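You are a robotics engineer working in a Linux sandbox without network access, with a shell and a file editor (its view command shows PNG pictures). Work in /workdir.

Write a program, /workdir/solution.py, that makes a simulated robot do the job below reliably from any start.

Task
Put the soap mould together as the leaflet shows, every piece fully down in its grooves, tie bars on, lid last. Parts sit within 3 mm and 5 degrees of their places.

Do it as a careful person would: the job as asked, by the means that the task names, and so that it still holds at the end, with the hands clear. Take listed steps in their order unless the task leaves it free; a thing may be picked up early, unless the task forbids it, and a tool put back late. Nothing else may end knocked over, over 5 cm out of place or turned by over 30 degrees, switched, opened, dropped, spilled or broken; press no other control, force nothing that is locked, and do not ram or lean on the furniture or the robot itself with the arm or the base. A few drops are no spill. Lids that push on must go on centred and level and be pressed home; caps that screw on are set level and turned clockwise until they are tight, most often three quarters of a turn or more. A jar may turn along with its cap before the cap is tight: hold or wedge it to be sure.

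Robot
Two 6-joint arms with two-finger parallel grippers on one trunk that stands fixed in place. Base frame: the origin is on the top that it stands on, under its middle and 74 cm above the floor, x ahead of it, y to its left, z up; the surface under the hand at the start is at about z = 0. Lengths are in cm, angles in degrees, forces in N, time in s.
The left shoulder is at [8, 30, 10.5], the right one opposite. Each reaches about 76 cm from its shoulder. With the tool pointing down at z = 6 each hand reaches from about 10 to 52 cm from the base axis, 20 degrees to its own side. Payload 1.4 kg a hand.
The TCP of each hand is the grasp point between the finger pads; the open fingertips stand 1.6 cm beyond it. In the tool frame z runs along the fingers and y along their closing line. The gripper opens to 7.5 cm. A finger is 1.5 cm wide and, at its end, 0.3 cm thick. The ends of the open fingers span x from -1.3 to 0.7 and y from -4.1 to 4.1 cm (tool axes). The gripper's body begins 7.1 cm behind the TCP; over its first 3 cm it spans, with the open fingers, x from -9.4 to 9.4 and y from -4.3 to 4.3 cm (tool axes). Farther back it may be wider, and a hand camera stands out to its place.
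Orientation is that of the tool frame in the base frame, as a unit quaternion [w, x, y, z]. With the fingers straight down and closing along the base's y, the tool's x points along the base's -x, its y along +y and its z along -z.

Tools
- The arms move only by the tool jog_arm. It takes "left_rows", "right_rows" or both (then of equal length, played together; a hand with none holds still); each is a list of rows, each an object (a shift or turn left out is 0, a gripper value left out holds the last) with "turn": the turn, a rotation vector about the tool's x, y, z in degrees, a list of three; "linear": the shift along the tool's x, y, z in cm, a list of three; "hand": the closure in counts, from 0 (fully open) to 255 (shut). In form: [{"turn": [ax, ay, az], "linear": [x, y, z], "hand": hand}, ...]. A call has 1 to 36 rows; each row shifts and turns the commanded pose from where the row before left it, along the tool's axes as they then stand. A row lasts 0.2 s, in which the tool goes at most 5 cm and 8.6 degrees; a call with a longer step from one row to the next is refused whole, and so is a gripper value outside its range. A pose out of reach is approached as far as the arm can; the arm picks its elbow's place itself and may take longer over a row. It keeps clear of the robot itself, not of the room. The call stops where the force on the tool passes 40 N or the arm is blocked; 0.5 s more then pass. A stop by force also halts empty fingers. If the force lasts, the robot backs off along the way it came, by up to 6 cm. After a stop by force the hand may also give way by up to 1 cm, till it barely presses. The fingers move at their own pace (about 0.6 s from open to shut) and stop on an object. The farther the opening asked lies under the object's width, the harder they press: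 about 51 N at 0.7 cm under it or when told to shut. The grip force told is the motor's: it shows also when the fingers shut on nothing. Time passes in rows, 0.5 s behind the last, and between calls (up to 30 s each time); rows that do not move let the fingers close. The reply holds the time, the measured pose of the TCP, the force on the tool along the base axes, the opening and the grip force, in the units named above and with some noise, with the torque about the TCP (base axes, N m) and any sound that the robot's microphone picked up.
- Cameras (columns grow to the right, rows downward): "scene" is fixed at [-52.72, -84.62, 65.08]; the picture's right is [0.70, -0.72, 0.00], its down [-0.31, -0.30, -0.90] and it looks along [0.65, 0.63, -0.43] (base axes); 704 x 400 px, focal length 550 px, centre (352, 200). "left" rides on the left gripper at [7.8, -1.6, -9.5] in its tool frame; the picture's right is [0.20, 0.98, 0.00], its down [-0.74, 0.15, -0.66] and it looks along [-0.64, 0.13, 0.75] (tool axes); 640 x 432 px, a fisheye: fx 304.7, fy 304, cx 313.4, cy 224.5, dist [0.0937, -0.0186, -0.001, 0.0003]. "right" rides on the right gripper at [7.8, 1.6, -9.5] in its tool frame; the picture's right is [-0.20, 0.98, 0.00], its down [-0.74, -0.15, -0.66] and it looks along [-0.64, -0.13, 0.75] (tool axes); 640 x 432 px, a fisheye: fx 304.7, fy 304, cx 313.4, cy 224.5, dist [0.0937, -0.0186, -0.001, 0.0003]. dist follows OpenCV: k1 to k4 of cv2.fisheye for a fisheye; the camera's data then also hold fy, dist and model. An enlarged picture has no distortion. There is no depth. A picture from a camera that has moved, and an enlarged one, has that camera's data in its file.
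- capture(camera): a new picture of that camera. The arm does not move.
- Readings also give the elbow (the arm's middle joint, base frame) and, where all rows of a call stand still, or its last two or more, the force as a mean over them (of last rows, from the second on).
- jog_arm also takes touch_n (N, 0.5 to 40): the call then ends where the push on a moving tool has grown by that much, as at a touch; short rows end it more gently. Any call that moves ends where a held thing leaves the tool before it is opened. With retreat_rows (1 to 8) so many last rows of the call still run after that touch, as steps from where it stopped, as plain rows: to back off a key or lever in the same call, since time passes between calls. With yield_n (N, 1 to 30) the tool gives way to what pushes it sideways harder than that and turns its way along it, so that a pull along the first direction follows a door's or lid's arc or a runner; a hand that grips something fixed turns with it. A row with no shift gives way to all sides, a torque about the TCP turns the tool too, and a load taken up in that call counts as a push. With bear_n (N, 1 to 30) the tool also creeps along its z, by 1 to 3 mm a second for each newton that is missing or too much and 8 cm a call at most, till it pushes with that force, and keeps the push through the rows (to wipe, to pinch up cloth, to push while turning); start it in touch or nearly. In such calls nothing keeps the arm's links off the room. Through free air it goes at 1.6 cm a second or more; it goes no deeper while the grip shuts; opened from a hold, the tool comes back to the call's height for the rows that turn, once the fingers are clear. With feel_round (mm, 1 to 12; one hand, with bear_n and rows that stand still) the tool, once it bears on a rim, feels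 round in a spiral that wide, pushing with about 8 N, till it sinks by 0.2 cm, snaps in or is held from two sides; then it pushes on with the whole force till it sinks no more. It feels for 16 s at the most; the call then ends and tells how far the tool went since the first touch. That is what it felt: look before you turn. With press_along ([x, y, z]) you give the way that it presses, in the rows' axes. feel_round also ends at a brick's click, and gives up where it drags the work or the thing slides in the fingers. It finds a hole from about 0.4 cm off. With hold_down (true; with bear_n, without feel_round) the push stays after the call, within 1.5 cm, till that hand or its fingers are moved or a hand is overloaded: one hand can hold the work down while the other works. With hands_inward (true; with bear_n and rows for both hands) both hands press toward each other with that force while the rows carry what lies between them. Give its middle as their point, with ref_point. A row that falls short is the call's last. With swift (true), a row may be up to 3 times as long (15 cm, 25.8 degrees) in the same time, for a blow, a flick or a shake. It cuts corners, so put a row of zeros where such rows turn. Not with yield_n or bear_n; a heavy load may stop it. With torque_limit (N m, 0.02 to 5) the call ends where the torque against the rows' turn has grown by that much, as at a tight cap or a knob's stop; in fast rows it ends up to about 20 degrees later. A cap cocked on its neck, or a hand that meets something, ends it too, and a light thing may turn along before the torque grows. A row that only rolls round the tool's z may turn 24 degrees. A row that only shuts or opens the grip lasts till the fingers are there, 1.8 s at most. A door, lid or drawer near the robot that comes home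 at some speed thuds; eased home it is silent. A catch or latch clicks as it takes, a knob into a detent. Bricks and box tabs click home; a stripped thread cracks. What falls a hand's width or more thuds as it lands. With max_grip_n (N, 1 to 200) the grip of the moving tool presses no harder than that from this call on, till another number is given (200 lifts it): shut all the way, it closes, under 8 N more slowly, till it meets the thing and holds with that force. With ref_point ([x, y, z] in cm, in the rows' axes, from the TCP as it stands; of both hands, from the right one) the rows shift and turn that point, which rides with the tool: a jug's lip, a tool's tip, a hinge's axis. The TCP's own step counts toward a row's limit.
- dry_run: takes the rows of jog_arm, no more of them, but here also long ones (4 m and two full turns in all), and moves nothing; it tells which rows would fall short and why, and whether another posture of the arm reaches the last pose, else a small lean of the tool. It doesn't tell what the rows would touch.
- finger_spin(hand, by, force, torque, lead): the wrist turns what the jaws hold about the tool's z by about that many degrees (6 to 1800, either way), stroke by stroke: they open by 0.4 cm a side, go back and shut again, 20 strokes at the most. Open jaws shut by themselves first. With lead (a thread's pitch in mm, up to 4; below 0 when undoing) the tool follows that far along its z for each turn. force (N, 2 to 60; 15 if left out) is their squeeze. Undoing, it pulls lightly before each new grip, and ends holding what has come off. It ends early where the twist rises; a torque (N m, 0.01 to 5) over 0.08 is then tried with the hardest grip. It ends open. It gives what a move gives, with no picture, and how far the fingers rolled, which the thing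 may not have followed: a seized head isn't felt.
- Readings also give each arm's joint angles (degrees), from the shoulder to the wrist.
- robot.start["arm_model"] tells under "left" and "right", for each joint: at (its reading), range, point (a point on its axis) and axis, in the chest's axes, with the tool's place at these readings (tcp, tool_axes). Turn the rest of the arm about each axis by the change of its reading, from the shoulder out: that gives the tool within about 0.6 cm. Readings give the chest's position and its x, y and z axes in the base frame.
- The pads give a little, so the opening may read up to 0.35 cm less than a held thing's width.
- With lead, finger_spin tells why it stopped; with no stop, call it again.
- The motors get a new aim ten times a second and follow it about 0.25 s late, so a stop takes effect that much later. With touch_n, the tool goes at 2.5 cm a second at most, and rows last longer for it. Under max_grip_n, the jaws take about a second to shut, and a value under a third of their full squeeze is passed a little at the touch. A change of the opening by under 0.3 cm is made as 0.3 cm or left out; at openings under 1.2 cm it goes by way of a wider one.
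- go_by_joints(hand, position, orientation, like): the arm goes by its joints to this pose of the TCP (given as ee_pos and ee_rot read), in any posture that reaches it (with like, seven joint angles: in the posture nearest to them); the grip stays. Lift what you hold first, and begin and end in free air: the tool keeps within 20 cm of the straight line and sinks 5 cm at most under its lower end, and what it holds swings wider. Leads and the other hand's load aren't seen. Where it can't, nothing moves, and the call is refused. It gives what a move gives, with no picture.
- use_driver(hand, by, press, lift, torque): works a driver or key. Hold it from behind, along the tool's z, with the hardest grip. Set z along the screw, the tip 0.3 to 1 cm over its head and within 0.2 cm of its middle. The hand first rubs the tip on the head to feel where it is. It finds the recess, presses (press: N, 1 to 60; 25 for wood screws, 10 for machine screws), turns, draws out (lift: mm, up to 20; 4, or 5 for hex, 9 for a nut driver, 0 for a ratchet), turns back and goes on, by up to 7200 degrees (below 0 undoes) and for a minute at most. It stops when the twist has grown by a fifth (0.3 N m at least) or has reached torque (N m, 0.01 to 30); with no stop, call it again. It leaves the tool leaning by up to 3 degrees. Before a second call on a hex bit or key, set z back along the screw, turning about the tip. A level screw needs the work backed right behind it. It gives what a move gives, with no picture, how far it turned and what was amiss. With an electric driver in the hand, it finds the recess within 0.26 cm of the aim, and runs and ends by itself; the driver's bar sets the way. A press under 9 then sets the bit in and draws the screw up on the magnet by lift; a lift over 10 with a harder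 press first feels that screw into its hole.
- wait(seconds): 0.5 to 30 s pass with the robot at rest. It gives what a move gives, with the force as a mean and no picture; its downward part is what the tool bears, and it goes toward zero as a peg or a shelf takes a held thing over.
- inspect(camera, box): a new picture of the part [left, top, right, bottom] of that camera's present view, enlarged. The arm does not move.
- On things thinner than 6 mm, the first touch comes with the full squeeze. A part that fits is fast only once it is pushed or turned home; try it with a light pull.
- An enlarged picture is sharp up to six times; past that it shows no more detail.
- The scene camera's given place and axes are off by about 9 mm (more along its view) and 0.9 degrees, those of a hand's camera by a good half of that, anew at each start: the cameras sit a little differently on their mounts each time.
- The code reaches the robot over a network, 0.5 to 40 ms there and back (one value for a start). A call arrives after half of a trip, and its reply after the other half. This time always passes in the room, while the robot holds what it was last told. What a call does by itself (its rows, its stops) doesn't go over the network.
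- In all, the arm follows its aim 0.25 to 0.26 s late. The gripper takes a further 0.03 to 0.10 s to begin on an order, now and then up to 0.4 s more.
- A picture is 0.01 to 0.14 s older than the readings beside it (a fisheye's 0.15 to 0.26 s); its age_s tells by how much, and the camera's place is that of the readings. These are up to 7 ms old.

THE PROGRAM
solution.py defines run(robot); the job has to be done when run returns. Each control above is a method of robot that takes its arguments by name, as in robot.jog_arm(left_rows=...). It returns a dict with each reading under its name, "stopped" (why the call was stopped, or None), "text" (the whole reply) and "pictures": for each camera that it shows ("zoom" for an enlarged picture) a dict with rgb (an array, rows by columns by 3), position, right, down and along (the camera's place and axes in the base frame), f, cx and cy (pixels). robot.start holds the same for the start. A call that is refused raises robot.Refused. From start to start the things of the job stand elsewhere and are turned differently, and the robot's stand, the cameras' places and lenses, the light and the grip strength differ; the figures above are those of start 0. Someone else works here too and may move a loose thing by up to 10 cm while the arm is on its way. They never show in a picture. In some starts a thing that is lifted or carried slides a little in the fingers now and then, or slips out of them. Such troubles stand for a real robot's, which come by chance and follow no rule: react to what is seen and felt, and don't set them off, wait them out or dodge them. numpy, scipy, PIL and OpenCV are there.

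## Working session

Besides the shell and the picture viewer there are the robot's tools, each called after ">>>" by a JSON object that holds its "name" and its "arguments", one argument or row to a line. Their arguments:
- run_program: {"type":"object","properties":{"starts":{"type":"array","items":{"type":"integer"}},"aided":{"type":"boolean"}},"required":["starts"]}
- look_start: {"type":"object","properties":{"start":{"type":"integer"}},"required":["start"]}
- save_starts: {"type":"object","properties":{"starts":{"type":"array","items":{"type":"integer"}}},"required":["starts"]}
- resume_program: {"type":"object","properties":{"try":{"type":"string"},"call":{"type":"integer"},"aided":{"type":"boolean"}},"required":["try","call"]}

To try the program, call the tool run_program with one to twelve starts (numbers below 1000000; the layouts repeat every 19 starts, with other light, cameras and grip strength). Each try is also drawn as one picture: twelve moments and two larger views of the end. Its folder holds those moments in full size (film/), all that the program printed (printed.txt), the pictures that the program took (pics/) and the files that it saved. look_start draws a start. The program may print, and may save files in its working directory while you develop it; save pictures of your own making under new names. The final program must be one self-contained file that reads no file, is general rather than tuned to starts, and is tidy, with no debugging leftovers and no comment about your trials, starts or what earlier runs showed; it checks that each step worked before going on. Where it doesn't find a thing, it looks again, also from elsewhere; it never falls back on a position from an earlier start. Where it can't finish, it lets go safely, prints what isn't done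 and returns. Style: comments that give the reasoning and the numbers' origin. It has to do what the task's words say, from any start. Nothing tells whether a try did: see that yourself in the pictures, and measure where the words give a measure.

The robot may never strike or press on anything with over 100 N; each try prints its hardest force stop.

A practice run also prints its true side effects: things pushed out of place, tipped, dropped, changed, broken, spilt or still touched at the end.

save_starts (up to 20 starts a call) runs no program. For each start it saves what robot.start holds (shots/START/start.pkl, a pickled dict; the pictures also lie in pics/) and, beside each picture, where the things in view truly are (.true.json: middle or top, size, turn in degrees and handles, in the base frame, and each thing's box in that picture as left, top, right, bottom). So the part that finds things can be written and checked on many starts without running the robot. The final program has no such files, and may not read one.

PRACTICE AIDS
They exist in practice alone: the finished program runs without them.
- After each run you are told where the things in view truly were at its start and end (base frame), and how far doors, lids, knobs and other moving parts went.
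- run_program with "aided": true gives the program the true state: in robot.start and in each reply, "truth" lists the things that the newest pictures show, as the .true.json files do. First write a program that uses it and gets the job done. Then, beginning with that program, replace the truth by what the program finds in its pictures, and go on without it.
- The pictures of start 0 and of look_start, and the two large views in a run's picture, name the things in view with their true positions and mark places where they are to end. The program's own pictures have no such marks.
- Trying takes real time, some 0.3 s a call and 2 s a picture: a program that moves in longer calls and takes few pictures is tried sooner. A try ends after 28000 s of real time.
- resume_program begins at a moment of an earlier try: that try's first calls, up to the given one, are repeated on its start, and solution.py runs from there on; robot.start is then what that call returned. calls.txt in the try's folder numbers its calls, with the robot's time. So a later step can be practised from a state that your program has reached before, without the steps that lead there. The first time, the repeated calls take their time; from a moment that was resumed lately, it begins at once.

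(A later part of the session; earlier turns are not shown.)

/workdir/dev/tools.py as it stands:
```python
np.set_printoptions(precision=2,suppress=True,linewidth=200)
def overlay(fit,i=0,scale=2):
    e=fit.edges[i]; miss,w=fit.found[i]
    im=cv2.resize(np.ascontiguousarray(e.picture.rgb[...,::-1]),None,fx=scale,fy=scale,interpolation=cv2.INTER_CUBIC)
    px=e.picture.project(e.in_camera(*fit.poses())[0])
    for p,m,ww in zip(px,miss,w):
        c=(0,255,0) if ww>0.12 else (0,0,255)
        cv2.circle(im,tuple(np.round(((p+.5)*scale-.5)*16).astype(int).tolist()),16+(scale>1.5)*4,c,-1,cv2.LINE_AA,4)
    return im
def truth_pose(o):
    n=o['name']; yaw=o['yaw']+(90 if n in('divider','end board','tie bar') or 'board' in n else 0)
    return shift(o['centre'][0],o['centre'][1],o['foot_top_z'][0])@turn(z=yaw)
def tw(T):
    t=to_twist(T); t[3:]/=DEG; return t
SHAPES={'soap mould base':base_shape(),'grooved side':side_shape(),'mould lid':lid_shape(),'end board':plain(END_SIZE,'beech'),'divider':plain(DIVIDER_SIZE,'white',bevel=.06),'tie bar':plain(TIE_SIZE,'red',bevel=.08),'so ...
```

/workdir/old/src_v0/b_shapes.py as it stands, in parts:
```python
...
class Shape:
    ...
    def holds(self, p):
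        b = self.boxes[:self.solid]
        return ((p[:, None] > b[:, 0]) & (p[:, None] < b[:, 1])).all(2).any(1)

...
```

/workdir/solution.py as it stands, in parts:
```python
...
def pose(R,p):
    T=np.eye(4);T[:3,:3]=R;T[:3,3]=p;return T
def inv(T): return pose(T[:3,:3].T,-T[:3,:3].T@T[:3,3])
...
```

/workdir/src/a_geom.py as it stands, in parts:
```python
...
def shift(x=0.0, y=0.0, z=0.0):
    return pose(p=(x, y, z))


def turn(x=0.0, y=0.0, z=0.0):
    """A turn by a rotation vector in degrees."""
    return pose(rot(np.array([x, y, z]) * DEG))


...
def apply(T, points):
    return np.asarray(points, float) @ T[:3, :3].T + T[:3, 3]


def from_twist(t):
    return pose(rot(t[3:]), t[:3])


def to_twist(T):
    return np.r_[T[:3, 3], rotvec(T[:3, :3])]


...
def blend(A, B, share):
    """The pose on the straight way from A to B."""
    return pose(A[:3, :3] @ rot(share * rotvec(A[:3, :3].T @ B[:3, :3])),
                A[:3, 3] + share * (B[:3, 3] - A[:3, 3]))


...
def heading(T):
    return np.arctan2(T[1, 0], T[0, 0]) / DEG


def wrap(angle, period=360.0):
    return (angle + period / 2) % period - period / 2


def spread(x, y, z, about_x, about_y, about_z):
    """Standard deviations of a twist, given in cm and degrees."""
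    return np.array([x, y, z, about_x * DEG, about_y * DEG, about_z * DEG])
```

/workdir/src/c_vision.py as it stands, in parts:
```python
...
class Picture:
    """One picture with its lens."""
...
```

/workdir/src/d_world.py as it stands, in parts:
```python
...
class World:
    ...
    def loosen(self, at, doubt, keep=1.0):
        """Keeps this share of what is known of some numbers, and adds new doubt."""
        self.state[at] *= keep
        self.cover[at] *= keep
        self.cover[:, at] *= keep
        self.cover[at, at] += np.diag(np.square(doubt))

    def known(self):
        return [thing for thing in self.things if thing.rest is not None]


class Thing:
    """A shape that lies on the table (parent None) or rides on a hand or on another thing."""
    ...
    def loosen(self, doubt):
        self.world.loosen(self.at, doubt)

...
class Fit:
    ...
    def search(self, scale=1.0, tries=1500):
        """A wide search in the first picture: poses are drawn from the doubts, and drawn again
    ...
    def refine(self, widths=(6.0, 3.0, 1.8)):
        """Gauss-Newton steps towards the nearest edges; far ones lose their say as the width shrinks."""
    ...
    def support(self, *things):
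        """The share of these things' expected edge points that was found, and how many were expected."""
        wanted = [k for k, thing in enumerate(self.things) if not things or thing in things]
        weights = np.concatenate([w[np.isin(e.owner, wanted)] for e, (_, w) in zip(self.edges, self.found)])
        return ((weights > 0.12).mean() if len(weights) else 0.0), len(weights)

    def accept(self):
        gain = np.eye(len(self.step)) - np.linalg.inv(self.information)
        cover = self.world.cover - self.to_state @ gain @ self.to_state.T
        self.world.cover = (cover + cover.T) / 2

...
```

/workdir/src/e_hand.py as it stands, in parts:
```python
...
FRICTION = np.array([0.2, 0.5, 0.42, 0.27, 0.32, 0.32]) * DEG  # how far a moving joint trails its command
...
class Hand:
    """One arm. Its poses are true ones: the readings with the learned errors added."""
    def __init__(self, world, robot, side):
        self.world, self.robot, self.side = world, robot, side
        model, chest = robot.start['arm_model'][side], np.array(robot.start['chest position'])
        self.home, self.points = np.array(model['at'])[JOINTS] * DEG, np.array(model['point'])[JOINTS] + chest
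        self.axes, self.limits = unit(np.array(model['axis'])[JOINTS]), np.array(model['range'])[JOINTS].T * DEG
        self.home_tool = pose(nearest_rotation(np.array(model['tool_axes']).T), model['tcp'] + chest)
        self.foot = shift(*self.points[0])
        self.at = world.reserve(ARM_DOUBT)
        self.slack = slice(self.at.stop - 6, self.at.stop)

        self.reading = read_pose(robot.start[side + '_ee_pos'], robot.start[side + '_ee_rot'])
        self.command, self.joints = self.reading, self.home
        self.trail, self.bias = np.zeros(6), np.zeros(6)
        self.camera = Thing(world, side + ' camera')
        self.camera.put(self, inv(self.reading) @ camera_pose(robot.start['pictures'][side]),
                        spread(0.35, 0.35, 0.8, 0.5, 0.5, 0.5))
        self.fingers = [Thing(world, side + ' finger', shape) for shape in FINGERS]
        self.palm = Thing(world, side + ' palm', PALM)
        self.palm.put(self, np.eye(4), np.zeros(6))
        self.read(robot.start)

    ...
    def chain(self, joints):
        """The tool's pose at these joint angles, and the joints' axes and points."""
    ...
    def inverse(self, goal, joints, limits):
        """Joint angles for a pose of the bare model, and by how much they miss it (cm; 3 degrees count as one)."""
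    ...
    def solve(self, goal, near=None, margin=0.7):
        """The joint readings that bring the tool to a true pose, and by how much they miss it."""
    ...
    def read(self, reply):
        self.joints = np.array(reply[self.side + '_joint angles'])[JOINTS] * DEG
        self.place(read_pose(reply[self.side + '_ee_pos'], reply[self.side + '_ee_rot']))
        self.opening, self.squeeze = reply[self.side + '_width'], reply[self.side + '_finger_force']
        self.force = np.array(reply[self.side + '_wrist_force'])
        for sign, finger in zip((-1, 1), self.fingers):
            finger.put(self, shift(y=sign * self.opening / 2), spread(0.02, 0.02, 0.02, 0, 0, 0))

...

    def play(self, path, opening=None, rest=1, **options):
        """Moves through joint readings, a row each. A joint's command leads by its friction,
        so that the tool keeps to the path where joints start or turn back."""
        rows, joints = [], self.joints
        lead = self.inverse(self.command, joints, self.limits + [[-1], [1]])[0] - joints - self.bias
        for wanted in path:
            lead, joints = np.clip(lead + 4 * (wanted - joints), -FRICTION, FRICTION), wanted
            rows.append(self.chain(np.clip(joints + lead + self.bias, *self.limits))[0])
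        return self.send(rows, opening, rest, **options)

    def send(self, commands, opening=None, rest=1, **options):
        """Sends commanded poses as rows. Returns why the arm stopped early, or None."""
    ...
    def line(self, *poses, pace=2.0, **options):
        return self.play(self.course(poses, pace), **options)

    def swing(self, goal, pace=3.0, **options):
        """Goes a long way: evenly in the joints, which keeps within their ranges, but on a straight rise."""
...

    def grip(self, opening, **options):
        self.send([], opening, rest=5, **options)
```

```bash
cd /workdir && cat > dev/harness.py <<'E'

# ======== dev harness
import pickle,time,traceback
LOG=[]; SHOT=[0]; SAVE=[True]
class Rec:
    def __init__(s,robot): s.r=robot; s.start=robot.start; s.Refused=robot.Refused; LOG.append(('start',{},robot.start)); s.truth=robot.start.get('truth'); s.n=0
    def __getattr__(s,n):
        def f(**k):
            r=getattr(s.r,n)(**k); s.n+=1
            if 'truth' in r and n=='capture': s.truth=r['truth']
            if r.get('stopped'): print('   STOPPED',s.n,r['stopped'])
            LOG.append((n,k,{a:b for a,b in r.items() if a!='pictures'}|({'pictures':{c:{a:b for a,b in p.items() if a!='rgb'} for c,p in r['pictures'].items()}} if 'pictures' in r else {}))); return r
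        return f
_look=Hand.look
def look(self,*a,**k):
    before=self.camera.pose; fit=_look(self,*a,**k); n=self.robot.n
    drop=[t.name for t in self.world.known() if t not in fit.traced and 'finger' not in t.name]
    print('   look',n,self.side,'%.2f %d'%fit.support(),'inn',tw(inv(before)@self.camera.pose),'chi %.1f'%np.linalg.norm(fit.step),drop or '')
    if SAVE[0] and fit.traced:
        ims=[overlay(fit,0,1.48)[:639]]+[cv2.resize(overlay(fit,i,1),(639,639)) for i in range(1,len(fit.edges))]
        cv2.imwrite('o%03d.jpg'%n,np.hstack(ims),[1,80])
    return fit
Hand.look=look
def run(robot):
    try: main(Rec(robot))
    except Exception: print(traceback.format_exc())
    finally: pickle.dump(LOG,open('log.pkl','wb'))
E
cat > dev/mk.sh <<'E'
#!/bin/bash
cd /workdir; cat src/[a-y]_*.py dev/tools.py dev/harness.py "$@" > solution.py; python3 -m py_compile solution.py && wc -l solution.py
E
chmod +x dev/mk.sh
cat > dev/stub.py <<'E'
def aimed(lean): return turn(y=180-lean)
def flat(T,z=0): return shift(T[0,3],T[1,3],z)@turn(z=heading(T))
def outlook(hand,bearing,radius=24,height=20,lean=5):
    return shift(*hand.points[0,:2])@turn(z=bearing)@shift(radius,0,height)@aimed(lean)
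def setup(robot):
    w=World(); H={s:Hand(w,robot,s) for s in ('left','right')}
    for s,h in H.items():
        f=Fit(w,h.camera,[Picture(robot.start['pictures'][s])],h.fingers).search().refine(); print(f.support(),tw(inv(h.camera.rest)@h.camera.local)); f.accept()
    tr=[o for o in robot.start['truth'] if o['name'] in SHAPES]; K={}
    sides=sorted([o for o in tr if o['name']=='grooved side'],key=lambda o:o['centre'][1])
    for o in tr:
        t=Thing(w,o['name'],SHAPES[o['name']]); P=truth_pose(o)
        if o['name']=='grooved side': P=shift(*P[:3,3])@turn(z=wrap(o['yaw'],180)+(180 if o is sides[0] else 0))
        elif o['name'] in('divider','end board'): P=shift(*P[:3,3])@turn(z=wrap(heading(P)-90,180)+90)
        else: P=shift(*P[:3,3])@turn(z=wrap(heading(P),180))
        loose=o['name'] in('tie bar','mould lid')
        t.put(None,P,spread(.1,.1,.3 if loose else .02,4 if loose else .1,4 if loose else .1,.6)); K.setdefault(o['name'],[]).append(t)
    print({k:len(v) for k,v in K.items()})
    for s,h in H.items():
        sg=1 if s=='left' else -1
        h.swing(outlook(h,0)); h.look(); h.swing(outlook(h,-sg*50)); h.look()
        h.swing(outlook(h,sg*20)); h.look()
    return w,H['left'],H['right'],K
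E
cat > dev/x1.py <<'E'
def drag(hand,base,goal,grasp):
    above=base.pose@shift(z=7)@grasp
    hand.swing(shift(z=7)@above,opening=3.2); hand.line(above); hand.look()
    hand.line(base.pose@shift(z=2.0)@grasp); hand.look()
    hand.line(base.pose@grasp,pace=1); print('at',tw(inv(base.pose@grasp)@hand.pose))
    hand.grip(0); print('grip',hand.opening,hand.squeeze); hand.look()
    grasp=inv(base.pose)@hand.pose; lead=np.zeros(6)
    for it in range(40):
        now=base.pose; d,a=gap(now,goal)
        if d<1 and a<2.5: break
        n=max(d/1.5,a/4,1); want=hand.solve(blend(now,goal,1/n)@grasp,hand.joints)[0]
        mid=hand.joints+lead+0.5*(want-hand.joints)
        hand.send([hand.chain(mid)[0],hand.chain(want+lead)[0]],rest=0)
        lead=0.95*(lead+0.7*(want-hand.joints))
        base.put(None,flat(hand.pose@inv(grasp)),spread(.5,.5,.03,.3,.3,3))
        if it%3==2:
            hand.look(); slip=tw(inv(grasp)@inv(base.pose)@hand.pose); print('  slip',slip)
            grasp=inv(flat(inv(grasp)@inv(base.pose)@hand.pose@inv(grasp)@grasp,0)@np.eye(4))@grasp if False else flat(inv(base.pose)@hand.pose@inv(grasp))@grasp
        print(it,'base',base.pose[:2,3],round(heading(base.pose),1),'lead',lead/DEG,'F',hand.force,'w',hand.opening,'z',round(hand.pose[2,3],2))
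    hand.send([hand.reading]); hand.grip(3.2); hand.line(shift(z=8)@hand.pose)
    base.loosen(spread(.5,.5,0,0,0,3)); hand.look(); print('end',base.pose[:2,3],heading(base.pose))
def main(robot):
    w,L,R,K=setup(robot); base=K['soap mould base'][0]; print(base.pose[:3,3],heading(base.pose))
    goal=shift(28,6)@turn(z=-30)
    if heading(base.pose)>60: base.put(None,base.pose@turn(z=180),spread(.1,.1,.02,.1,.1,.5))
    best=None
    for hand in (L,R):
      for y in (-6.6,6.6):
        for flip in (0,180):
            g=shift(0,y,3.2)@turn(z=flip)@aimed(0)
            S=[hand.solve(blend(base.pose,goal,s)@g,margin=5) for s in (0,.5,1)]
            c=sum(m for q,m in S)*1000+max(abs(q[5]) for q,m in S)
            if best is None or c<best[0]: best=(c,hand,g)
    print(best[0],best[1].side); drag(best[1],base,goal,best[2])
E
dev/mk.sh dev/stub.py dev/x1.py; python3 - <<'E'
import json,glob
for n in range(19):
    T={}
    for f in glob.glob(f'/workdir/shots/{n}/pics/*.true.json'):
        for o in json.load(open(f))['things']: T[(o['name'],tuple(o['centre']))]=o
    print(n,len(T),[(o['name'][-9:],o['centre'][:2],int(o['yaw'])) for o in T.values() if o['name'] in('soap mould base','mould lid') or o['name'].endswith('s board')])
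E
```

```text
903 solution.py
0 16 [('ould base', [33.1, 6.2], 141), ('mould lid', [35.2, 36.5], 1), ('ers board', [36.5, -26.5], -90), ('des board', [35.1, 42.3], -89)]
1 16 [('ould base', [29.2, 5.2], 22), ('mould lid', [43.1, 37.6], 5), ('ers board', [36.5, -27.5], -87), ('des board', [42.5, 43.4], -85)]
2 16 [('ould base', [32.5, 2.8], 157), ('mould lid', [35.2, 30.3], 3), ('ers board', [36.5, -31.5], -90), ('des board', [34.9, 36.1], -87)]
3 16 [('ould base', [25.8, 6.7], -31), ('mould lid', [40.3, 37.6], -1), ('ers board', [36.1, -26.0], -89), ('des board', [40.7, 44.2], -82)]
4 16 [('ould base', [30.3, 7.3], -172), ('mould lid', [38.9, 33.9], -7), ('ers board', [36.5, -31.5], -90), ('des board', [39.6, 39.7], -97)]
5 16 [('ould base', [21.0, -3.1], -64), ('mould lid', [34.1, 28.3], -8), ('ers board', [36.5, -36.5], -90), ('des board', [34.9, 34.1], -98)]
6 16 [('ould base', [30.6, 1.1], -4), ('mould lid', [35.8, 34.0], -34), ('ers board', [36.8, -27.3], -90), ('des board', [39.3, 45.0], -96)]
7 16 [('ould base', [25.6, 7.6], 85), ('mould lid', [34.6, 38.0], -1), ('ers board', [36.5, -26.5], -90), ('des board', [34.7, 43.8], -91)]
8 16 [('ould base', [26.7, 0.3], -174), ('mould lid', [34.6, 27.7], 146), ('ers board', [36.5, -26.5], -90), ('des board', [36.9, 42.3], -91)]
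9 16 [('ould base', [25.7, 0.8], 14), ('mould lid', [36.5, 25.1], 178), ('des board', [37.0, 33.2], -92), ('ers board', [36.5, -36.5], -90)]
10 16 [('ould base', [29.4, -0.7], -173), ('mould lid', [36.8, 27.8], -128), ('ers board', [36.5, -31.5], -90), ('des board', [39.9, 39.9], -96)]
11 16 [('ould base', [31.8, 2.3], 163), ('mould lid', [38.1, 27.2], 178), ('ers board', [36.5, -26.5], -90), ('des board', [34.5, 41.5], -85)]
12 16 [('ould base', [29.4, 7.3], -27), ('mould lid', [36.8, 38.2], 5), ('ers board', [35.4, -24.1], -95), ('des board', [36.2, 44.0], -85)]
13 16 [('ould base', [28.6, 4.9], 177), ('mould lid', [35.5, 26.5], -156), ('ers board', [38.1, -26.9], -91), ('des board', [34.9, 41.1], -94)]
14 16 [('ould base', [27.3, 7.2], 15), ('mould lid', [34.6, 37.1], -2), ('ers board', [36.5, -26.5], -90), ('des board', [34.8, 42.9], -92)]
15 16 [('ould base', [31.4, 11.6], -82), ('mould lid', [36.1, 43.0], 2), ('ers board', [36.6, -22.5], -89), ('des board', [35.9, 48.8], -88)]
16 16 [('ould base', [27.0, 6.6], -7), ('mould lid', [35.6, 29.2], 10), ('des board', [34.6, 34.9], -80), ('ers board', [37.7, -37.5], -92)]
17 16 [('ould base', [26.6, 11.2], 170), ('mould lid', [35.3, 41.9], 4), ('ers board', [33.9, -23.8], -93), ('des board', [34.9, 47.7], -86)]
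18 15 [('ould base', [29.2, -1.2], -143), ('mould lid', [40.1, 27.9], 7), ('des board', [39.3, 33.7], -83), ('ers board', [36.5, -36.5], -90)]
```

>>> {"name": "run_program", "arguments": {
  "starts": [1,14],
  "aided": true
}}

```text
start 1: the program ran to its end; ended at 47 s after 48 calls; force stops 0; side effects: none; picture: runs/008_start1/film.png
truly, at the start (base frame, cm): soap mould base middle [29.2, 5.2, 1.3], turned 22.0 degrees; grooved side middle [41.6, 53.4, 6.0], turned 5.0 degrees; grooved side middle [42.1, 47.9, 6.0], turned -175.0 degrees; mould lid middle [43.1, 37.6, 3.4], turned 5.0 degrees; end board middle [50.2, -21.7, 4.4], turned 3.0 degrees; end board middle [45.6, -22.0, 4.4], turned 3.0 degrees; divider middle [41.0, -22.2, 4.2], turned 3.0 degrees; divider middle [36.4, -22.5, 4.2], turned 3.0 degrees; divider middle [31.8, -22.8, 4.2], turned 3.0 degrees; divider middle [27.2, -23.0, 4.2], turned 3.0 degrees; divider middle [22.6, -23.3, 4.2], turned 3.0 degrees; tie bar middle [33.4, -36.3, 2.2], turned -153.0 degrees; tie bar middle [51.5, -36.2, 2.2], turned -39.0 degrees; soap mould dividers board middle [36.5, -27.5, 1.5], turned -87.0 degrees; soap mould sides board middle [42.5, 43.4, 1.5], turned -85.0 degrees; leaflet middle [64.5, 7.0, 13.3], turned -90.0 degrees
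truly, at the end (base frame, cm): soap mould base middle [29.0, 5.7, 1.3], turned -30.0 degrees; grooved side middle [41.6, 53.4, 6.0], turned 5.0 degrees; grooved side middle [42.1, 47.9, 6.0], turned -175.0 degrees; mould lid middle [43.1, 37.6, 3.4], turned 5.0 degrees; end board middle [50.2, -21.7, 4.4], turned 3.0 degrees; end board middle [45.6, -22.0, 4.4], turned 3.0 degrees; divider middle [41.0, -22.2, 4.2], turned 3.0 degrees; divider middle [36.4, -22.5, 4.2], turned 3.0 degrees; divider middle [31.8, -22.8, 4.2], turned 3.0 degrees; divider middle [27.2, -23.0, 4.2], turned 3.0 degrees; divider middle [22.6, -23.3, 4.2], turned 3.0 degrees; tie bar middle [33.4, -36.3, 2.2], turned -153.0 degrees; tie bar middle [51.5, -36.2, 2.2], turned -39.0 degrees; soap mould dividers board middle [36.5, -27.5, 1.5], turned -87.0 degrees; leaflet middle [64.5, 7.0, 13.3], turned -90.0 degrees; soap mould sides board middle [42.5, 43.4, 1.5], turned -85.0 degrees

   look 24 left 0.92 319 inn [ 0.01 -0.18 -0.12  0.13  0.35 -0.54] chi 7.9 
  slip [ 0.01 -0.    0.02  0.16  0.63  1.14]
2 base [29.19  5.44] 18.4 lead [ 0.12  0.33 -0.63 -0.1   0.51 -4.05] F [-3.3 -0.2 -1.2] w 1.82 z 2.91
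3 base [29.28  5.46] 15.7 lead [ 0.29  0.25 -0.54 -0.17  0.69 -4.6 ] F [-2.4 -0.1 -0.9] w 1.82 z 2.95
4 base [29.38  5.52] 12.4 lead [ 0.34  0.39 -0.68  0.1   0.58 -4.83] F [-3.   0.2 -1.2] w 1.82 z 2.96
   look 28 left 0.87 361 inn [-0.07 -0.05 -0.03  0.09  0.19 -0.17] chi 3.2 
  slip [ 0.05  0.01  0.01 -0.18 -0.31  0.05]
5 base [29.5   5.49] 9.4 lead [ 0.32  0.35 -0.59  0.19  0.35 -5.03] F [-2.9  0.4 -0.2] w 1.82 z 2.94
6 base [29.55  5.46] 6.0 lead [ 0.34  0.31 -0.52  0.3   0.36 -5.19] F [ 0.9 -1.7 -0.3] w 1.82 z 2.95
7 base [29.55  5.54] 3.1 lead [ 0.43  0.48 -0.77  0.56  0.36 -5.58] F [-1.1  0.4 -0.5] w 1.82 z 2.93
   look 32 left 0.96 273 inn [ 0.01 -0.12 -0.07 -0.08  0.12 -0.34] chi 3.9 ['soap mould sides board']
  slip [ 0.04 -0.01  0.03  0.16 -0.1   0.36]
8 base [29.54  5.62] 0.1 lead [ 0.52  0.43 -0.73  0.69  0.35 -5.41] F [-2.5  0.3 -2.2] w 1.82 z 2.92
9 base [29.64  5.62] -3.5 lead [ 0.6   0.32 -0.54  0.78  0.3  -5.38] F [ 0.3 -1.   0.4] w 1.82 z 2.95
10 base [29.63  5.67] -7.1 lead [ 0.65  0.44 -0.68  1.09  0.2  -5.32] F [-0.8  0.5 -1.2] w 1.82 z 2.95
   look 36 left 0.89 350 inn [0.13 0.02 0.   0.29 0.02 0.17] chi 3.5 
  slip [ 0.1   0.    0.04 -0.06 -0.29 -0.19]
11 base [29.68  5.78] -10.5 lead [ 0.75  0.34 -0.5   1.12  0.17 -5.58] F [ 0.7 -0.4  0.2] w 1.82 z 2.94
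12 base [29.63  5.8 ] -13.9 lead [ 0.87  0.19 -0.33  1.17  0.14 -5.53] F [-0.8  0.8 -0.5] w 1.82 z 2.94
13 base [29.57  5.77] -17.6 lead [ 0.97  0.21 -0.29  1.46  0.14 -5.31] F [-0.8  0.8 -3. ] w 1.82 z 2.96
   look 40 left 0.94 359 inn [ 0.06 -0.09 -0.06 -0.48 -0.09 -0.28] chi 4.7 
  slip [ 0.07 -0.    0.03 -0.32 -1.45 -0.06]
14 base [29.51  5.81] -21.0 lead [ 1.01  0.28 -0.31  1.85 -0.16 -5.36] F [ 0.5  0.6 -1.3] w 1.82 z 2.99
15 base [29.31  5.79] -24.9 lead [ 1.1   0.41 -0.29  2.27 -0.26 -5.04] F [-0.6  0.9 -3. ] w 1.82 z 3.05
16 base [29.09  5.78] -28.0 lead [ 1.36  0.36 -0.    2.71 -0.4  -5.09] F [3.7 1.4 0.5] w 1.82 z 3.03
   look 44 left 0.97 330 inn [ 0.03 -0.03  0.05 -0.27 -0.1   0.14] chi 5.0 
  slip [ 0.05 -0.02  0.02 -0.52 -1.78 -0.23]
17 base [28.8   5.68] -30.5 lead [ 1.38  0.18  0.51  3.17 -0.58 -4.72] F [ 6.2 -0.2  2.8] w 1.82 z 3.02
   look 48 left 0.86 509 inn [-0.1   0.12  0.17  0.39 -0.02  0.25] chi 5.1 
end [28.91  5.75] -30.20638628694479

start 14: the program ran to its end; ended at 45 s after 45 calls; force stops 0; side effects: none; picture: runs/008_start14/film.png
truly, at the start (base frame, cm): soap mould base middle [27.3, 7.2, 1.3], turned 15.0 degrees; grooved side middle [35.1, 52.9, 6.0], turned -2.0 degrees; grooved side middle [34.9, 47.4, 6.0], turned 178.0 degrees; mould lid middle [34.6, 37.1, 3.4], turned -2.0 degrees; end board middle [50.5, -21.5, 4.4], turned 0.0 degrees; end board middle [45.9, -21.5, 4.4], turned 0.0 degrees; divider middle [41.3, -21.5, 4.2], turned 0.0 degrees; divider middle [36.7, -21.5, 4.2], turned 0.0 degrees; divider middle [32.1, -21.5, 4.2], turned 0.0 degrees; divider middle [27.5, -21.5, 4.2], turned 0.0 degrees; divider middle [22.9, -21.5, 4.2], turned 0.0 degrees; tie bar middle [22.7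, -36.7, 2.2], turned 121.0 degrees; tie bar middle [51.0, -37.3, 2.2], turned 153.0 degrees; soap mould dividers board middle [36.5, -26.5, 1.5], turned -90.0 degrees; soap mould sides board middle [34.8, 42.9, 1.5], turned -92.0 degrees; leaflet middle [64.5, 7.0, 13.3], turned -90.0 degrees
truly, at the end (base frame, cm): soap mould base middle [28.9, 5.7, 1.3], turned -30.0 degrees; grooved side middle [35.1, 52.9, 6.0], turned -2.0 degrees; grooved side middle [34.9, 47.4, 6.0], turned 178.0 degrees; mould lid middle [34.6, 37.1, 3.4], turned -2.0 degrees; end board middle [50.5, -21.5, 4.4], turned 0.0 degrees; end board middle [45.9, -21.5, 4.4], turned 0.0 degrees; divider middle [41.3, -21.5, 4.2], turned 0.0 degrees; divider middle [36.7, -21.5, 4.2], turned 0.0 degrees; divider middle [32.1, -21.5, 4.2], turned 0.0 degrees; divider middle [27.5, -21.5, 4.2], turned 0.0 degrees; divider middle [22.9, -21.5, 4.2], turned 0.0 degrees; tie bar middle [22.7, -36.7, 2.2], turned 121.0 degrees; tie bar middle [51.0, -37.3, 2.2], turned 153.0 degrees; soap mould dividers board middle [36.5, -26.5, 1.5], turned -90.0 degrees; leaflet middle [64.5, 7.0, 13.3], turned -90.0 degrees; soap mould sides board middle [34.8, 42.9, 1.5], turned -92.0 degrees
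 0.09] chi 2.9 
at [-0.08 -0.05 -0.08  0.01 -0.05 -0.11]
grip 1.79 56.2
   look 20 left 0.83 414 inn [-0.01 -0.04 -0.03 -0.11 -0.1   0.17] chi 3.0 
0 base [27.18  7.2 ] 13.9 lead [ 0.1   0.38 -0.6  -0.26  0.3  -1.89] F [-3.3  1.6 -1.1] w 1.79 z 3.15
1 base [27.32  7.11] 12.0 lead [ 0.3   0.37 -0.76 -0.32  0.56 -2.94] F [-0.5  0.9 -1.8] w 1.79 z 3.18
   look 24 left 0.79 413 inn [-0.09 -0.04 -0.01 -0.18 -0.06  0.03] chi 2.7 
  slip [-0.2   0.01 -0.01 -0.16  0.58  1.29]
2 base [27.54  6.92] 10.5 lead [ 0.52  0.23 -0.72 -0.4   0.72 -3.45] F [-2.   2.9 -2.5] w 1.79 z 3.21
3 base [27.76  6.86] 7.8 lead [ 0.64  0.33 -0.85 -0.24  0.7  -3.94] F [-2.2  1.8 -2.3] w 1.79 z 3.18
4 base [28.04  6.69] 4.3 lead [ 0.65  0.21 -0.7  -0.07  0.59 -4.08] F [-1.7  1.5 -1.6] w 1.79 z 3.22
   look 28 left 0.81 418 inn [-0.09  0.03  0.03 -0.04  0.1   0.  ] chi 1.6 
  slip [-0.11 -0.   -0.02 -0.2  -0.01  0.31]
5 base [28.28  6.54] 1.6 lead [ 0.75  0.16 -0.63  0.01  0.51 -4.35] F [0.  2.4 0.1] w 1.79 z 3.24
6 base [28.47  6.45] -1.7 lead [ 0.79  0.32 -0.73  0.27  0.39 -4.55] F [-2.3  3.   0. ] w 1.79 z 3.24
7 base [28.58  6.39] -5.1 lead [ 0.95  0.29 -0.65  0.31  0.46 -4.5 ] F [-1.5  1.7 -1.8] w 1.79 z 3.25
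   look 32 left 0.83 442 inn [-0.11 -0.21 -0.12 -0.04  0.49 -0.36] chi 5.7 
  slip [ 0.14 -0.01 -0.02 -0.14 -0.19  0.19]
8 base [28.77  6.28] -7.5 lead [ 1.09  0.32 -0.56  0.4   0.42 -4.6 ] F [-2.1  2.  -1.2] w 1.79 z 3.24
9 base [28.84  6.2 ] -10.8 lead [ 1.2   0.45 -0.67  0.63  0.45 -4.73] F [-2.   2.3 -1.5] w 1.82 z 3.24
10 base [28.93  6.09] -14.4 lead [ 1.22  0.45 -0.59  0.8   0.34 -4.77] F [-1.8  2.2 -2.1] w 1.82 z 3.26
   look 36 left 0.85 413 inn [-0.07  0.    0.05 -0.11 -0.05  0.22] chi 2.7 
  slip [-0.05 -0.01 -0.03 -0.49 -0.41  0.29]
11 base [28.97  5.91] -16.9 lead [ 1.16  0.51 -0.58  0.89  0.03 -5.49] F [1.5 2.  0.9] w 1.82 z 3.26
12 base [28.96  5.81] -20.6 lead [ 1.22  0.53 -0.46  1.09  0.08 -5.37] F [ 0.1  1.  -0.4] w 1.82 z 3.28
13 base [28.91  5.71] -23.9 lead [ 1.19  0.47 -0.27  1.26 -0.06 -5.54] F [0.9 0.7 1.3] w 1.82 z 3.28
   look 40 left 0.88 362 inn [-0.11 -0.08 -0.02 -0.22  0.21  0.07] chi 2.9 
  slip [-0.01 -0.01 -0.04  0.09 -1.02  0.71]
14 base [28.77  5.62] -26.2 lead [ 1.36  0.57 -0.25  1.73  0.07 -5.68] F [-0.4  1.6 -1.4] w 1.82 z 3.28
15 base [28.63  5.57] -29.6 lead [ 1.32  0.64 -0.09  2.42  0.01 -5.69] F [ 2.2  0.6 -0.1] w 1.82 z 3.31
   look 45 left 0.87 572 inn [ 0.   -0.04  0.09  0.2  -0.33  0.35] chi 4.5 
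end [28.87  5.64] -30.028027061003858
```

```bash
cd /workdir && python3 - <<'E'
s=open('src/e_hand.py').read()
s=s.replace('''    def grip(self, opening, **options):''','''    def settle(self, goal, good, tries=6):
        """Nudges the joints till good() holds. A stuck joint breaks loose with a jump of some tenths
        of a degree, so a nudge may overshoot, and only repeating them gets close."""
        for _ in range(tries):
            if good():
                return True
            error = self.solve(goal, self.joints)[0] - self.joints
            lead, way = self.lead(), np.sign(error)
            lead = np.where(np.abs(error) > 0.07 * DEG, way * np.maximum(FRICTION, way * lead) + error, lead)
            self.send([self.chain(self.joints + self.bias + lead)[0]])
        return good()

    def grip(self, opening, **options):''')
s=s.replace('''        rows, joints = [], self.joints
        lead = self.inverse(self.command, joints, self.limits + [[-1], [1]])[0] - joints - self.bias
''','''        rows, joints, lead = [], self.joints, self.lead()
''')
s=s.replace('''    def play(self, path''','''    def lead(self):
        """How far each joint's command lies ahead of the joint."""
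        return self.inverse(self.command, self.joints, self.limits + [[-1], [1]])[0] - self.joints - self.bias

    def play(self, path''')
s=s.replace("        self.trail, self.bias = np.zeros(6), np.zeros(6)\n","        self.bias = np.zeros(6)\n")
open('src/e_hand.py','w').write(s)
x=open('dev/x1.py').read()
open('dev/drag.py','w').write(x[:x.index('def main')].replace("        print(it,'base'","        if 0: print(it,'base'")+'''
def bring(L,R,base,goal):
    if heading(base.pose)>60: base.put(None,base.pose@turn(z=180),spread(.1,.1,.02,.1,.1,.5))
    best=None
    for hand in (L,R):
      for y in (-6.6,6.6):
        for flip in (0,180):
            g=shift(0,y,3.2)@turn(z=flip)@aimed(0)
            S=[hand.solve(blend(base.pose,goal,s)@g,margin=5) for s in (0,.5,1)]
            c=sum(m for q,m in S)*1000+max(abs(q[5]) for q,m in S)
            if best is None or c<best[0]: best=(c,hand,g)
    h=best[1]; drag(h,base,goal,best[2]); h.line(shift(z=5)@h.pose); h.swing(outlook(h,20 if h is L else -20))
''')
E
cat > dev/x2.py <<'E'
def take(hand,thing,grasp,width,lift,spare=2.2):
    hand.swing(thing.pose@shift(z=8)@grasp,opening=min(7.5,width+spare)); hand.look()
    hand.line(thing.pose@shift(z=4)@grasp); hand.look()
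    hand.line(thing.pose@grasp,pace=1)
    err=lambda: tw(inv(thing.pose@grasp)@hand.pose)
    print('at',err()); hand.settle(thing.pose@grasp,lambda: abs(err()[1])<.1 and np.abs(err()[3:]).max()<.6,3); print('at',err())
    hand.grip(0); print('grip',hand.opening,hand.squeeze,err())
    t=to_twist(inv(grasp)@inv(thing.pose)@hand.pose)*[1,0,1,0,1,0]
    thing.put(hand,inv(grasp@from_twist(t)),spread(.2,.08,.2,.7,1.5,.7))
    up=thing.pose@inv(thing.local)
    hand.line(shift(z=2.5)@up,pace=.8); print('lifted',hand.force); hand.line(shift(z=lift)@up)
    thing.loosen(spread(.1,.02,.1,.2,1,.2))
    f=hand.look(); print('held',f.support(thing),tw(grasp@thing.local))
def ends(part,F,L):
    T=inv(F())@part.pose
    return np.r_[apply(T,(L/2,0,0)),apply(T,(-L/2,0,0)),np.degrees(np.arcsin(T[2,1]))]
def put_side(L,base,side,seat,flip):
    W=turn(z=flip); F=lambda: base.pose@seat@W
    def tilted(z,back,angle,y=0): return F()@shift(16.5-back,y,z)@turn(y=angle)@shift(-16.5)@W@inv(side.local)
    def show(n):
        T=inv(F())@side.pose@W; e=np.r_[apply(T,(16.5,0,0))-[16.5,0,0],apply(T,(-16.5,0,0))+[16.5,0,0],np.degrees(np.arcsin(T[2,1]))]
        if n: print(n,'far',e[:3],'near',e[3:6],'roll %.2f'%e[6],'F',L.force,'lead',L.lead()/DEG)
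        return e
    far=lambda: apply(F(),(15.5,0,1.2))
    L.swing(tilted(5.5,.7,4)); L.look(); show('above')
    L.line(tilted(1.8,.7,4),pace=1); L.look(far); show('hover')
    for k in range(6):
        ok=L.settle(tilted(1.8,.7,4),lambda: abs(show('')[1])<.035 and abs(show('')[4])<.15,1); show('settle')
        if ok: break
    L.look(far); show('hover')
    L.line(tilted(.2,.7,4),pace=.25); show('in'); side.loosen(spread(.03,.02,.03,.2,1,.2)); base.loosen(spread(.1,.1,0,0,0,.3)); L.look(far); e=show('in')
    if e[2]>.8:
        P=[tilted(.3,.7,4,y) for y in (.15,-.15,.3,-.3,0)]
        L.line(*P,pace=.08); show('wiggle'); side.loosen(spread(.03,.02,.03,.2,1,.2)); base.loosen(spread(.1,.1,0,0,0,.3)); L.look(far); e=show('wiggle')
    L.line(tilted(.2,-.3,4),pace=.2); show('fwd')
    L.line(tilted(.1,-.3,1),tilted(-.2,-.1,0),pace=.2,start=None) if 0 else L.line(tilted(.1,-.3,1),tilted(-.2,-.1,0),pace=.2)
    show('down'); side.loosen(spread(.1,.02,.1,.2,1,.2)); base.loosen(spread(.1,.1,0,0,0,.3)); L.look(far); e=show('down')
    L.send([L.reading]); L.grip(3.6)
    side.put(base,seat,spread(.1,.05,.3,1,1,.2)); L.line(shift(z=6)@L.pose); f=L.look(far); print('placed',f.support(side),tw(inv(seat)@side.local))
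    L.line(shift(z=4)@L.pose)
def sides(L,K,base):
    S=sorted(K['grooved side'],key=lambda t:t.pose[1,3])
    for s,y,flip in zip(S,(-GROOVE_Y,GROOVE_Y),(180,0)):
        take(L,s,turn(z=flip)@shift(z=5.8)@aimed(18),1.4,7)
        put_side(L,base,s,shift(0,y,GROOVE_FLOOR)@turn(z=flip),flip)
    L.swing(outlook(L,20))
def main(robot):
    w,L,R,K=setup(robot); base=K['soap mould base'][0]
    bring(L,R,base,shift(27,6)@turn(z=-30)); sides(L,K,base)
E
dev/mk.sh dev/stub.py dev/drag.py dev/x2.py
```

```text
966 solution.py
```

>>> {"name": "run_program", "arguments": {
  "starts": [3],
  "aided": true
}}

```text
start 3: the program ran to its end; ended at 117 s after 104 calls; force stops 0; side effects: none; picture: runs/009_start3/film.png
truly, at the start (base frame, cm): soap mould base middle [25.8, 6.7, 1.3], turned -31.0 degrees; grooved side middle [39.3, 54.1, 6.0], turned 8.0 degrees; grooved side middle [40.1, 48.6, 6.0], turned -172.0 degrees; mould lid middle [40.3, 37.6, 3.4], turned -1.0 degrees; end board middle [50.0, -20.7, 4.4], turned 1.0 degrees; end board middle [45.4, -20.8, 4.4], turned 1.0 degrees; divider middle [40.8, -20.9, 4.2], turned 1.0 degrees; divider middle [36.2, -21.0, 4.2], turned 1.0 degrees; divider middle [31.6, -21.1, 4.2], turned 1.0 degrees; divider middle [27.0, -21.2, 4.2], turned 1.0 degrees; divider middle [22.4, -21.3, 4.2], turned 1.0 degrees; tie bar middle [26.2, -38.3, 2.0], turned 41.0 degrees; tie bar middle [42.1, -35.5, 2.2], turned -120.0 degrees; soap mould dividers board middle [36.1, -26.0, 1.5], turned -89.0 degrees; soap mould sides board middle [40.7, 44.2, 1.5], turned -82.0 degrees; leaflet middle [64.5, 7.0, 13.3], turned -90.0 degrees
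truly, at the end (base frame, cm): soap mould base middle [26.2, 6.5, 1.3], turned -31.0 degrees; grooved side middle [28.8, 10.7, 5.8], turned -31.0 degrees; grooved side middle [23.8, 2.2, 5.8], turned 149.0 degrees; mould lid middle [40.3, 37.6, 3.4], turned -1.0 degrees; end board middle [50.0, -20.7, 4.4], turned 1.0 degrees; end board middle [45.4, -20.8, 4.4], turned 1.0 degrees; divider middle [40.8, -20.9, 4.2], turned 1.0 degrees; divider middle [36.2, -21.0, 4.2], turned 1.0 degrees; divider middle [31.6, -21.1, 4.2], turned 1.0 degrees; divider middle [27.0, -21.2, 4.2], turned 1.0 degrees; divider middle [22.4, -21.3, 4.2], turned 1.0 degrees; tie bar middle [26.2, -38.3, 2.0], turned 41.0 degrees; tie bar middle [42.1, -35.5, 2.2], turned -120.0 degrees; soap mould sides board middle [40.7, 44.2, 1.5], turned -82.0 degrees; soap mould dividers board middle [36.1, -26.0, 1.5], turned -89.0 degrees
']
placed (np.float64(0.8854961832061069), 262) [-0.09 -0.02 -0.14 -0.12 -0.04 -0.02]
   look 73 left 0.91 338 inn [-0.05  0.01 -0.01  0.1  -0.04  0.1 ] chi 3.6 
   look 75 left 0.90 360 inn [ 0.16 -0.11 -0.02 -0.04  0.06 -0.03] chi 4.7 
at [-0.26 -0.09 -0.16  0.15  0.09  0.12]
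at [-0.26 -0.09 -0.16  0.15  0.09  0.12]
grip 1.37 57.9 [-0.16 -0.07  0.08 -0.08 -0.05  0.04]
lifted [-2.1 -1.2 -3.5]
   look 80 left 0.92 365 inn [-0.03  0.05  0.02  0.22 -0.29  0.1 ] chi 2.6 
held (np.float64(0.9187817258883249), 197) [-0.14  0.03  0.07  0.19 -0.04  0.2 ]
   look 82 left 0.89 879 inn [ 0.08 -0.05  0.06 -0.11  0.09  0.03] chi 3.2 
above far [-1.11  0.19  4.66] near [-0.99  0.17  7.43] roll -0.02 F [ 2.4 -2.   0.2] lead [ 0.39 -0.41 -0.56  0.1   0.55  0.68]
   look 85 left 0.87 870 inn [ 0.05 -0.03 -0.08 -0.08  0.04 -0.08] chi 5.0 
hover far [-1.33  0.15  1.29] near [-1.21 -0.08  4.04] roll 0.13 F [-0.6  0.4 -1.9] lead [ 0.14  0.45 -0.28 -0.45  0.21  0.12]
settle far [-1.25  0.04  1.09] near [-1.13 -0.07  3.94] roll 0.05 F [-1.2  0.6 -2.1] lead [-0.29  0.44 -1.32 -0.46 -0.3  -0.61]
settle far [-0.42 -0.08  2.09] near [-0.36 -0.01  4.13] roll -0.03 F [-0.9  0.2 -2.2] lead [-0.33 -0.52 -0.94 -0.33 -0.35 -0.55]
settle far [-1.04  0.02  1.37] near [-0.93 -0.07  4.04] roll 0.01 F [ 1.5 -1.2 -0.4] lead [-0.36 -0.55 -0.05  0.17 -0.32  0.08]
   look 90 left 0.88 864 inn [ 0.03 -0.01  0.09 -0.04 -0.17  0.11] chi 4.0 
hover far [-0.95 -0.03  1.34] near [-0.85 -0.01  3.97] roll 0.00 F [ 1.5 -1.2 -0.4] lead [-0.27 -0.57 -0.07  0.22 -0.31  0.17]
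in far [-1.    0.03 -0.01] near [-0.9  -0.01  2.55] roll -0.10 F [ 0.3 -0.2  0.1] lead [-0.14  0.63  0.1  -0.5   0.13  0.01]
   look 93 left 0.87 753 inn [ 0.03 -0.    0.04  0.14 -0.01  0.12] chi 3.1 
in far [-1.06  0.06 -0.09] near [-0.96  0.03  2.54] roll 0.01 F [ 0.3 -0.2  0.1] lead [-0.05  0.52  0.15 -0.51  0.07  0.1 ]
fwd far [-0.06 -0.06 -0.07] near [ 0.05 -0.09  2.62] roll 0.12 F [-2.   1.2 -1.6] lead [-0.43  0.4  -0.47 -0.84  0.04 -0.58]
down far [-0.01 -0.23 -0.03] near [-0.01 -0.06  0.12] roll -0.17 F [0.8 0.2 0.9] lead [ 0.04 -0.44  0.93 -1.07  0.56  0.25]
   look 97 left 0.90 595 inn [ 0.05  0.04  0.09  0.09  0.24 -0.13] chi 2.6 ['soap mould base']
down far [ 0.06  0.02 -0.06] near [0.06 0.02 0.08] roll -0.11 F [0.8 0.2 0.9] lead [ 0.15 -0.6   1.03 -1.1   0.57  0.28]
   look 102 left 0.90 1112 inn [ 0.03 -0.07 -0.01 -0.06 -0.03 -0.01] chi 2.8 
placed (np.float64(0.9552631578947368), 380) [ 0.03  0.01 -0.09  0.2   0.08  0.04]
```

```bash
cd /workdir/runs/009_start3 && grep -v look printed.txt | head -50 | cut -c1-170; grep "look.*\[\|look.*'" printed.txt | grep "'" ; ls *.jpg | tr '\n' ' '
```

```text
(np.float64(0.963302752293578), 109) [-0.48 -0.36  0.5  -0.02  0.62 -0.95]
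(np.float64(0.9901960784313726), 102) [ 0.43  0.14  0.32 -0.23 -0.62  0.63]
{'soap mould base': 1, 'grooved side': 2, 'mould lid': 1, 'end board': 2, 'divider': 5, 'tie bar': 2, 'soap mould dividers board': 1, 'soap mould sides board': 1}
at [ 0.17 -0.02  0.05 -0.21  0.41 -0.07]
grip 1.8 57.7
  slip [-0.19  0.01  0.03  0.1   3.13  0.12]
  slip [-0.17  0.01  0.04  0.18  3.   -0.02]
  slip [ 0.01  0.    0.05  0.12  1.87 -0.07]
end [26.2   6.44] -30.73316669574801
at [ 0.2  -0.33  0.24  0.32  0.49  0.07]
at [-0.08 -0.02 -0.04  0.01  0.    0.1 ]
grip 1.37 58.2 [-0.19  0.02 -0.01 -0.19 -0.24  0.12]
lifted [ 0.2  0.4 -3.7]
held (np.float64(0.89375), 160) [ 0.16 -0.01 -0.06 -0.01 -0.2   0.58]
above far [-1.04 -0.33  4.25] near [-0.9  -0.41  7.28] roll 0.86 F [ 1.6 -1.8 -0.5] lead [-0.01 -1.31  0.23  0.3   0.33  0.1 ]
hover far [-1.04  0.2   1.15] near [-0.92  0.12  3.93] roll 0.47 F [ 0.2 -2.4 -0.6] lead [-0.03 -0.76 -0.15 -0.34 -0.19 -0.39]
settle far [-0.98  0.05  1.29] near [-0.87  0.1   4.  ] roll 0.27 F [-0.6  0.4 -3.3] lead [-0.05 -1.07 -0.72 -0.48 -0.26 -0.33]
settle far [-0.6  -0.19  1.88] near [-0.52 -0.01  4.13] roll -0.11 F [-0.4 -0.5 -2.3] lead [-0.07 -1.2  -0.46 -0.45 -0.22 -0.17]
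settle far [-0.62 -0.01  1.93] near [-0.55 -0.06  4.07] roll -0.00 F [ 1.4 -2.  -1. ] lead [-0.1  -1.08  0.37 -0.3   0.16  0.18]
hover far [-0.66  0.    1.88] near [-0.59  0.    4.07] roll -0.03 F [ 1.4 -2.  -1. ] lead [ 0.01 -1.1   0.38 -0.36  0.24  0.32]
in far [-0.68 -0.15  0.04] near [-0.6  -0.11  2.38] roll 0.01 F [ 0.4 -1.1 -1.5] lead [-0.17  0.23  0.41 -0.06 -0.01  0.21]
in far [-0.56  0.04  0.19] near [-0.49 -0.13  2.24] roll 0.23 F [ 0.4 -1.1 -1.5] lead [-0.04  0.22  0.38 -0.04  0.04  0.28]
fwd far [ 0.03 -0.08 -0.13] near [ 0.14 -0.01  2.57] roll 0.17 F [-2.5  2.1 -1.8] lead [-0.38  0.12 -0.24 -0.24 -0.21 -0.38]
down far [ 0.11 -0.15 -0.08] near [ 0.11 -0.09  0.08] roll -0.11 F [-0.3 -0.6  1.4] lead [ 0.15 -0.77  1.21 -0.99  0.54  0.33]
down far [ 0.17  0.01 -0.11] near [0.17 0.01 0.01] roll 0.02 F [-0.3 -0.6  1.4] lead [ 0.21 -0.84  1.25 -1.06  0.55  0.39]
placed (np.float64(0.8854961832061069), 262) [-0.09 -0.02 -0.14 -0.12 -0.04 -0.02]
at [-0.26 -0.09 -0.16  0.15  0.09  0.12]
at [-0.26 -0.09 -0.16  0.15  0.09  0.12]
grip 1.37 57.9 [-0.16 -0.07  0.08 -0.08 -0.05  0.04]
lifted [-2.1 -1.2 -3.5]
held (np.float64(0.9187817258883249), 197) [-0.14  0.03  0.07  0.19 -0.04  0.2 ]
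above far [-1.11  0.19  4.66] near [-0.99  0.17  7.43] roll -0.02 F [ 2.4 -2.   0.2] lead [ 0.39 -0.41 -0.56  0.1   0.55  0.68]
hover far [-1.33  0.15  1.29] near [-1.21 -0.08  4.04] roll 0.13 F [-0.6  0.4 -1.9] lead [ 0.14  0.45 -0.28 -0.45  0.21  0.12]
settle far [-1.25  0.04  1.09] near [-1.13 -0.07  3.94] roll 0.05 F [-1.2  0.6 -2.1] lead [-0.29  0.44 -1.32 -0.46 -0.3  -0.61]
settle far [-0.42 -0.08  2.09] near [-0.36 -0.01  4.13] roll -0.03 F [-0.9  0.2 -2.2] lead [-0.33 -0.52 -0.94 -0.33 -0.35 -0.55]
settle far [-1.04  0.02  1.37] near [-0.93 -0.07  4.04] roll 0.01 F [ 1.5 -1.2 -0.4] lead [-0.36 -0.55 -0.05  0.17 -0.32  0.08]
hover far [-0.95 -0.03  1.34] near [-0.85 -0.01  3.97] roll 0.00 F [ 1.5 -1.2 -0.4] lead [-0.27 -0.57 -0.07  0.22 -0.31  0.17]
in far [-1.    0.03 -0.01] near [-0.9  -0.01  2.55] roll -0.10 F [ 0.3 -0.2  0.1] lead [-0.14  0.63  0.1  -0.5   0.13  0.01]
in far [-1.06  0.06 -0.09] near [-0.96  0.03  2.54] roll 0.01 F [ 0.3 -0.2  0.1] lead [-0.05  0.52  0.15 -0.51  0.07  0.1 ]
fwd far [-0.06 -0.06 -0.07] near [ 0.05 -0.09  2.62] roll 0.12 F [-2.   1.2 -1.6] lead [-0.43  0.4  -0.47 -0.84  0.04 -0.58]
down far [-0.01 -0.23 -0.03] near [-0.01 -0.06  0.12] roll -0.17 F [0.8 0.2 0.9] lead [ 0.04 -0.44  0.93 -1.07  0.56  0.25]
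down far [ 0.06  0.02 -0.06] near [0.06 0.02 0.08] roll -0.11 F [0.8 0.2 0.9] lead [ 0.15 -0.6   1.03 -1.1   0.57  0.28]
placed (np.float64(0.9552631578947368), 380) [ 0.03  0.01 -0.09  0.2   0.08  0.04]
   look 70 left 0.88 850 inn [ 0.02 -0.08 -0.03 -0.03 -0.01  0.05] chi 3.0 ['tie bar']
   look 97 left 0.90 595 inn [ 0.05  0.04  0.09  0.09  0.24 -0.13] chi 2.6 ['soap mould base']
o002.jpg o004.jpg o006.jpg o008.jpg o010.jpg o012.jpg o015.jpg o017.jpg o020.jpg o024.jpg o028.jpg o032.jpg o036.jpg o040.jpg o042.jpg o048.jpg o050.jpg o053.jpg o058.jpg o061.jpg o065.jpg o070.jpg o073.jpg o075.jpg o080.jpg o082.jpg o085.jpg o090.jpg o093.jpg o097.jpg o102.jpg 
```

View /workdir/runs/009_start3/o090.jpg

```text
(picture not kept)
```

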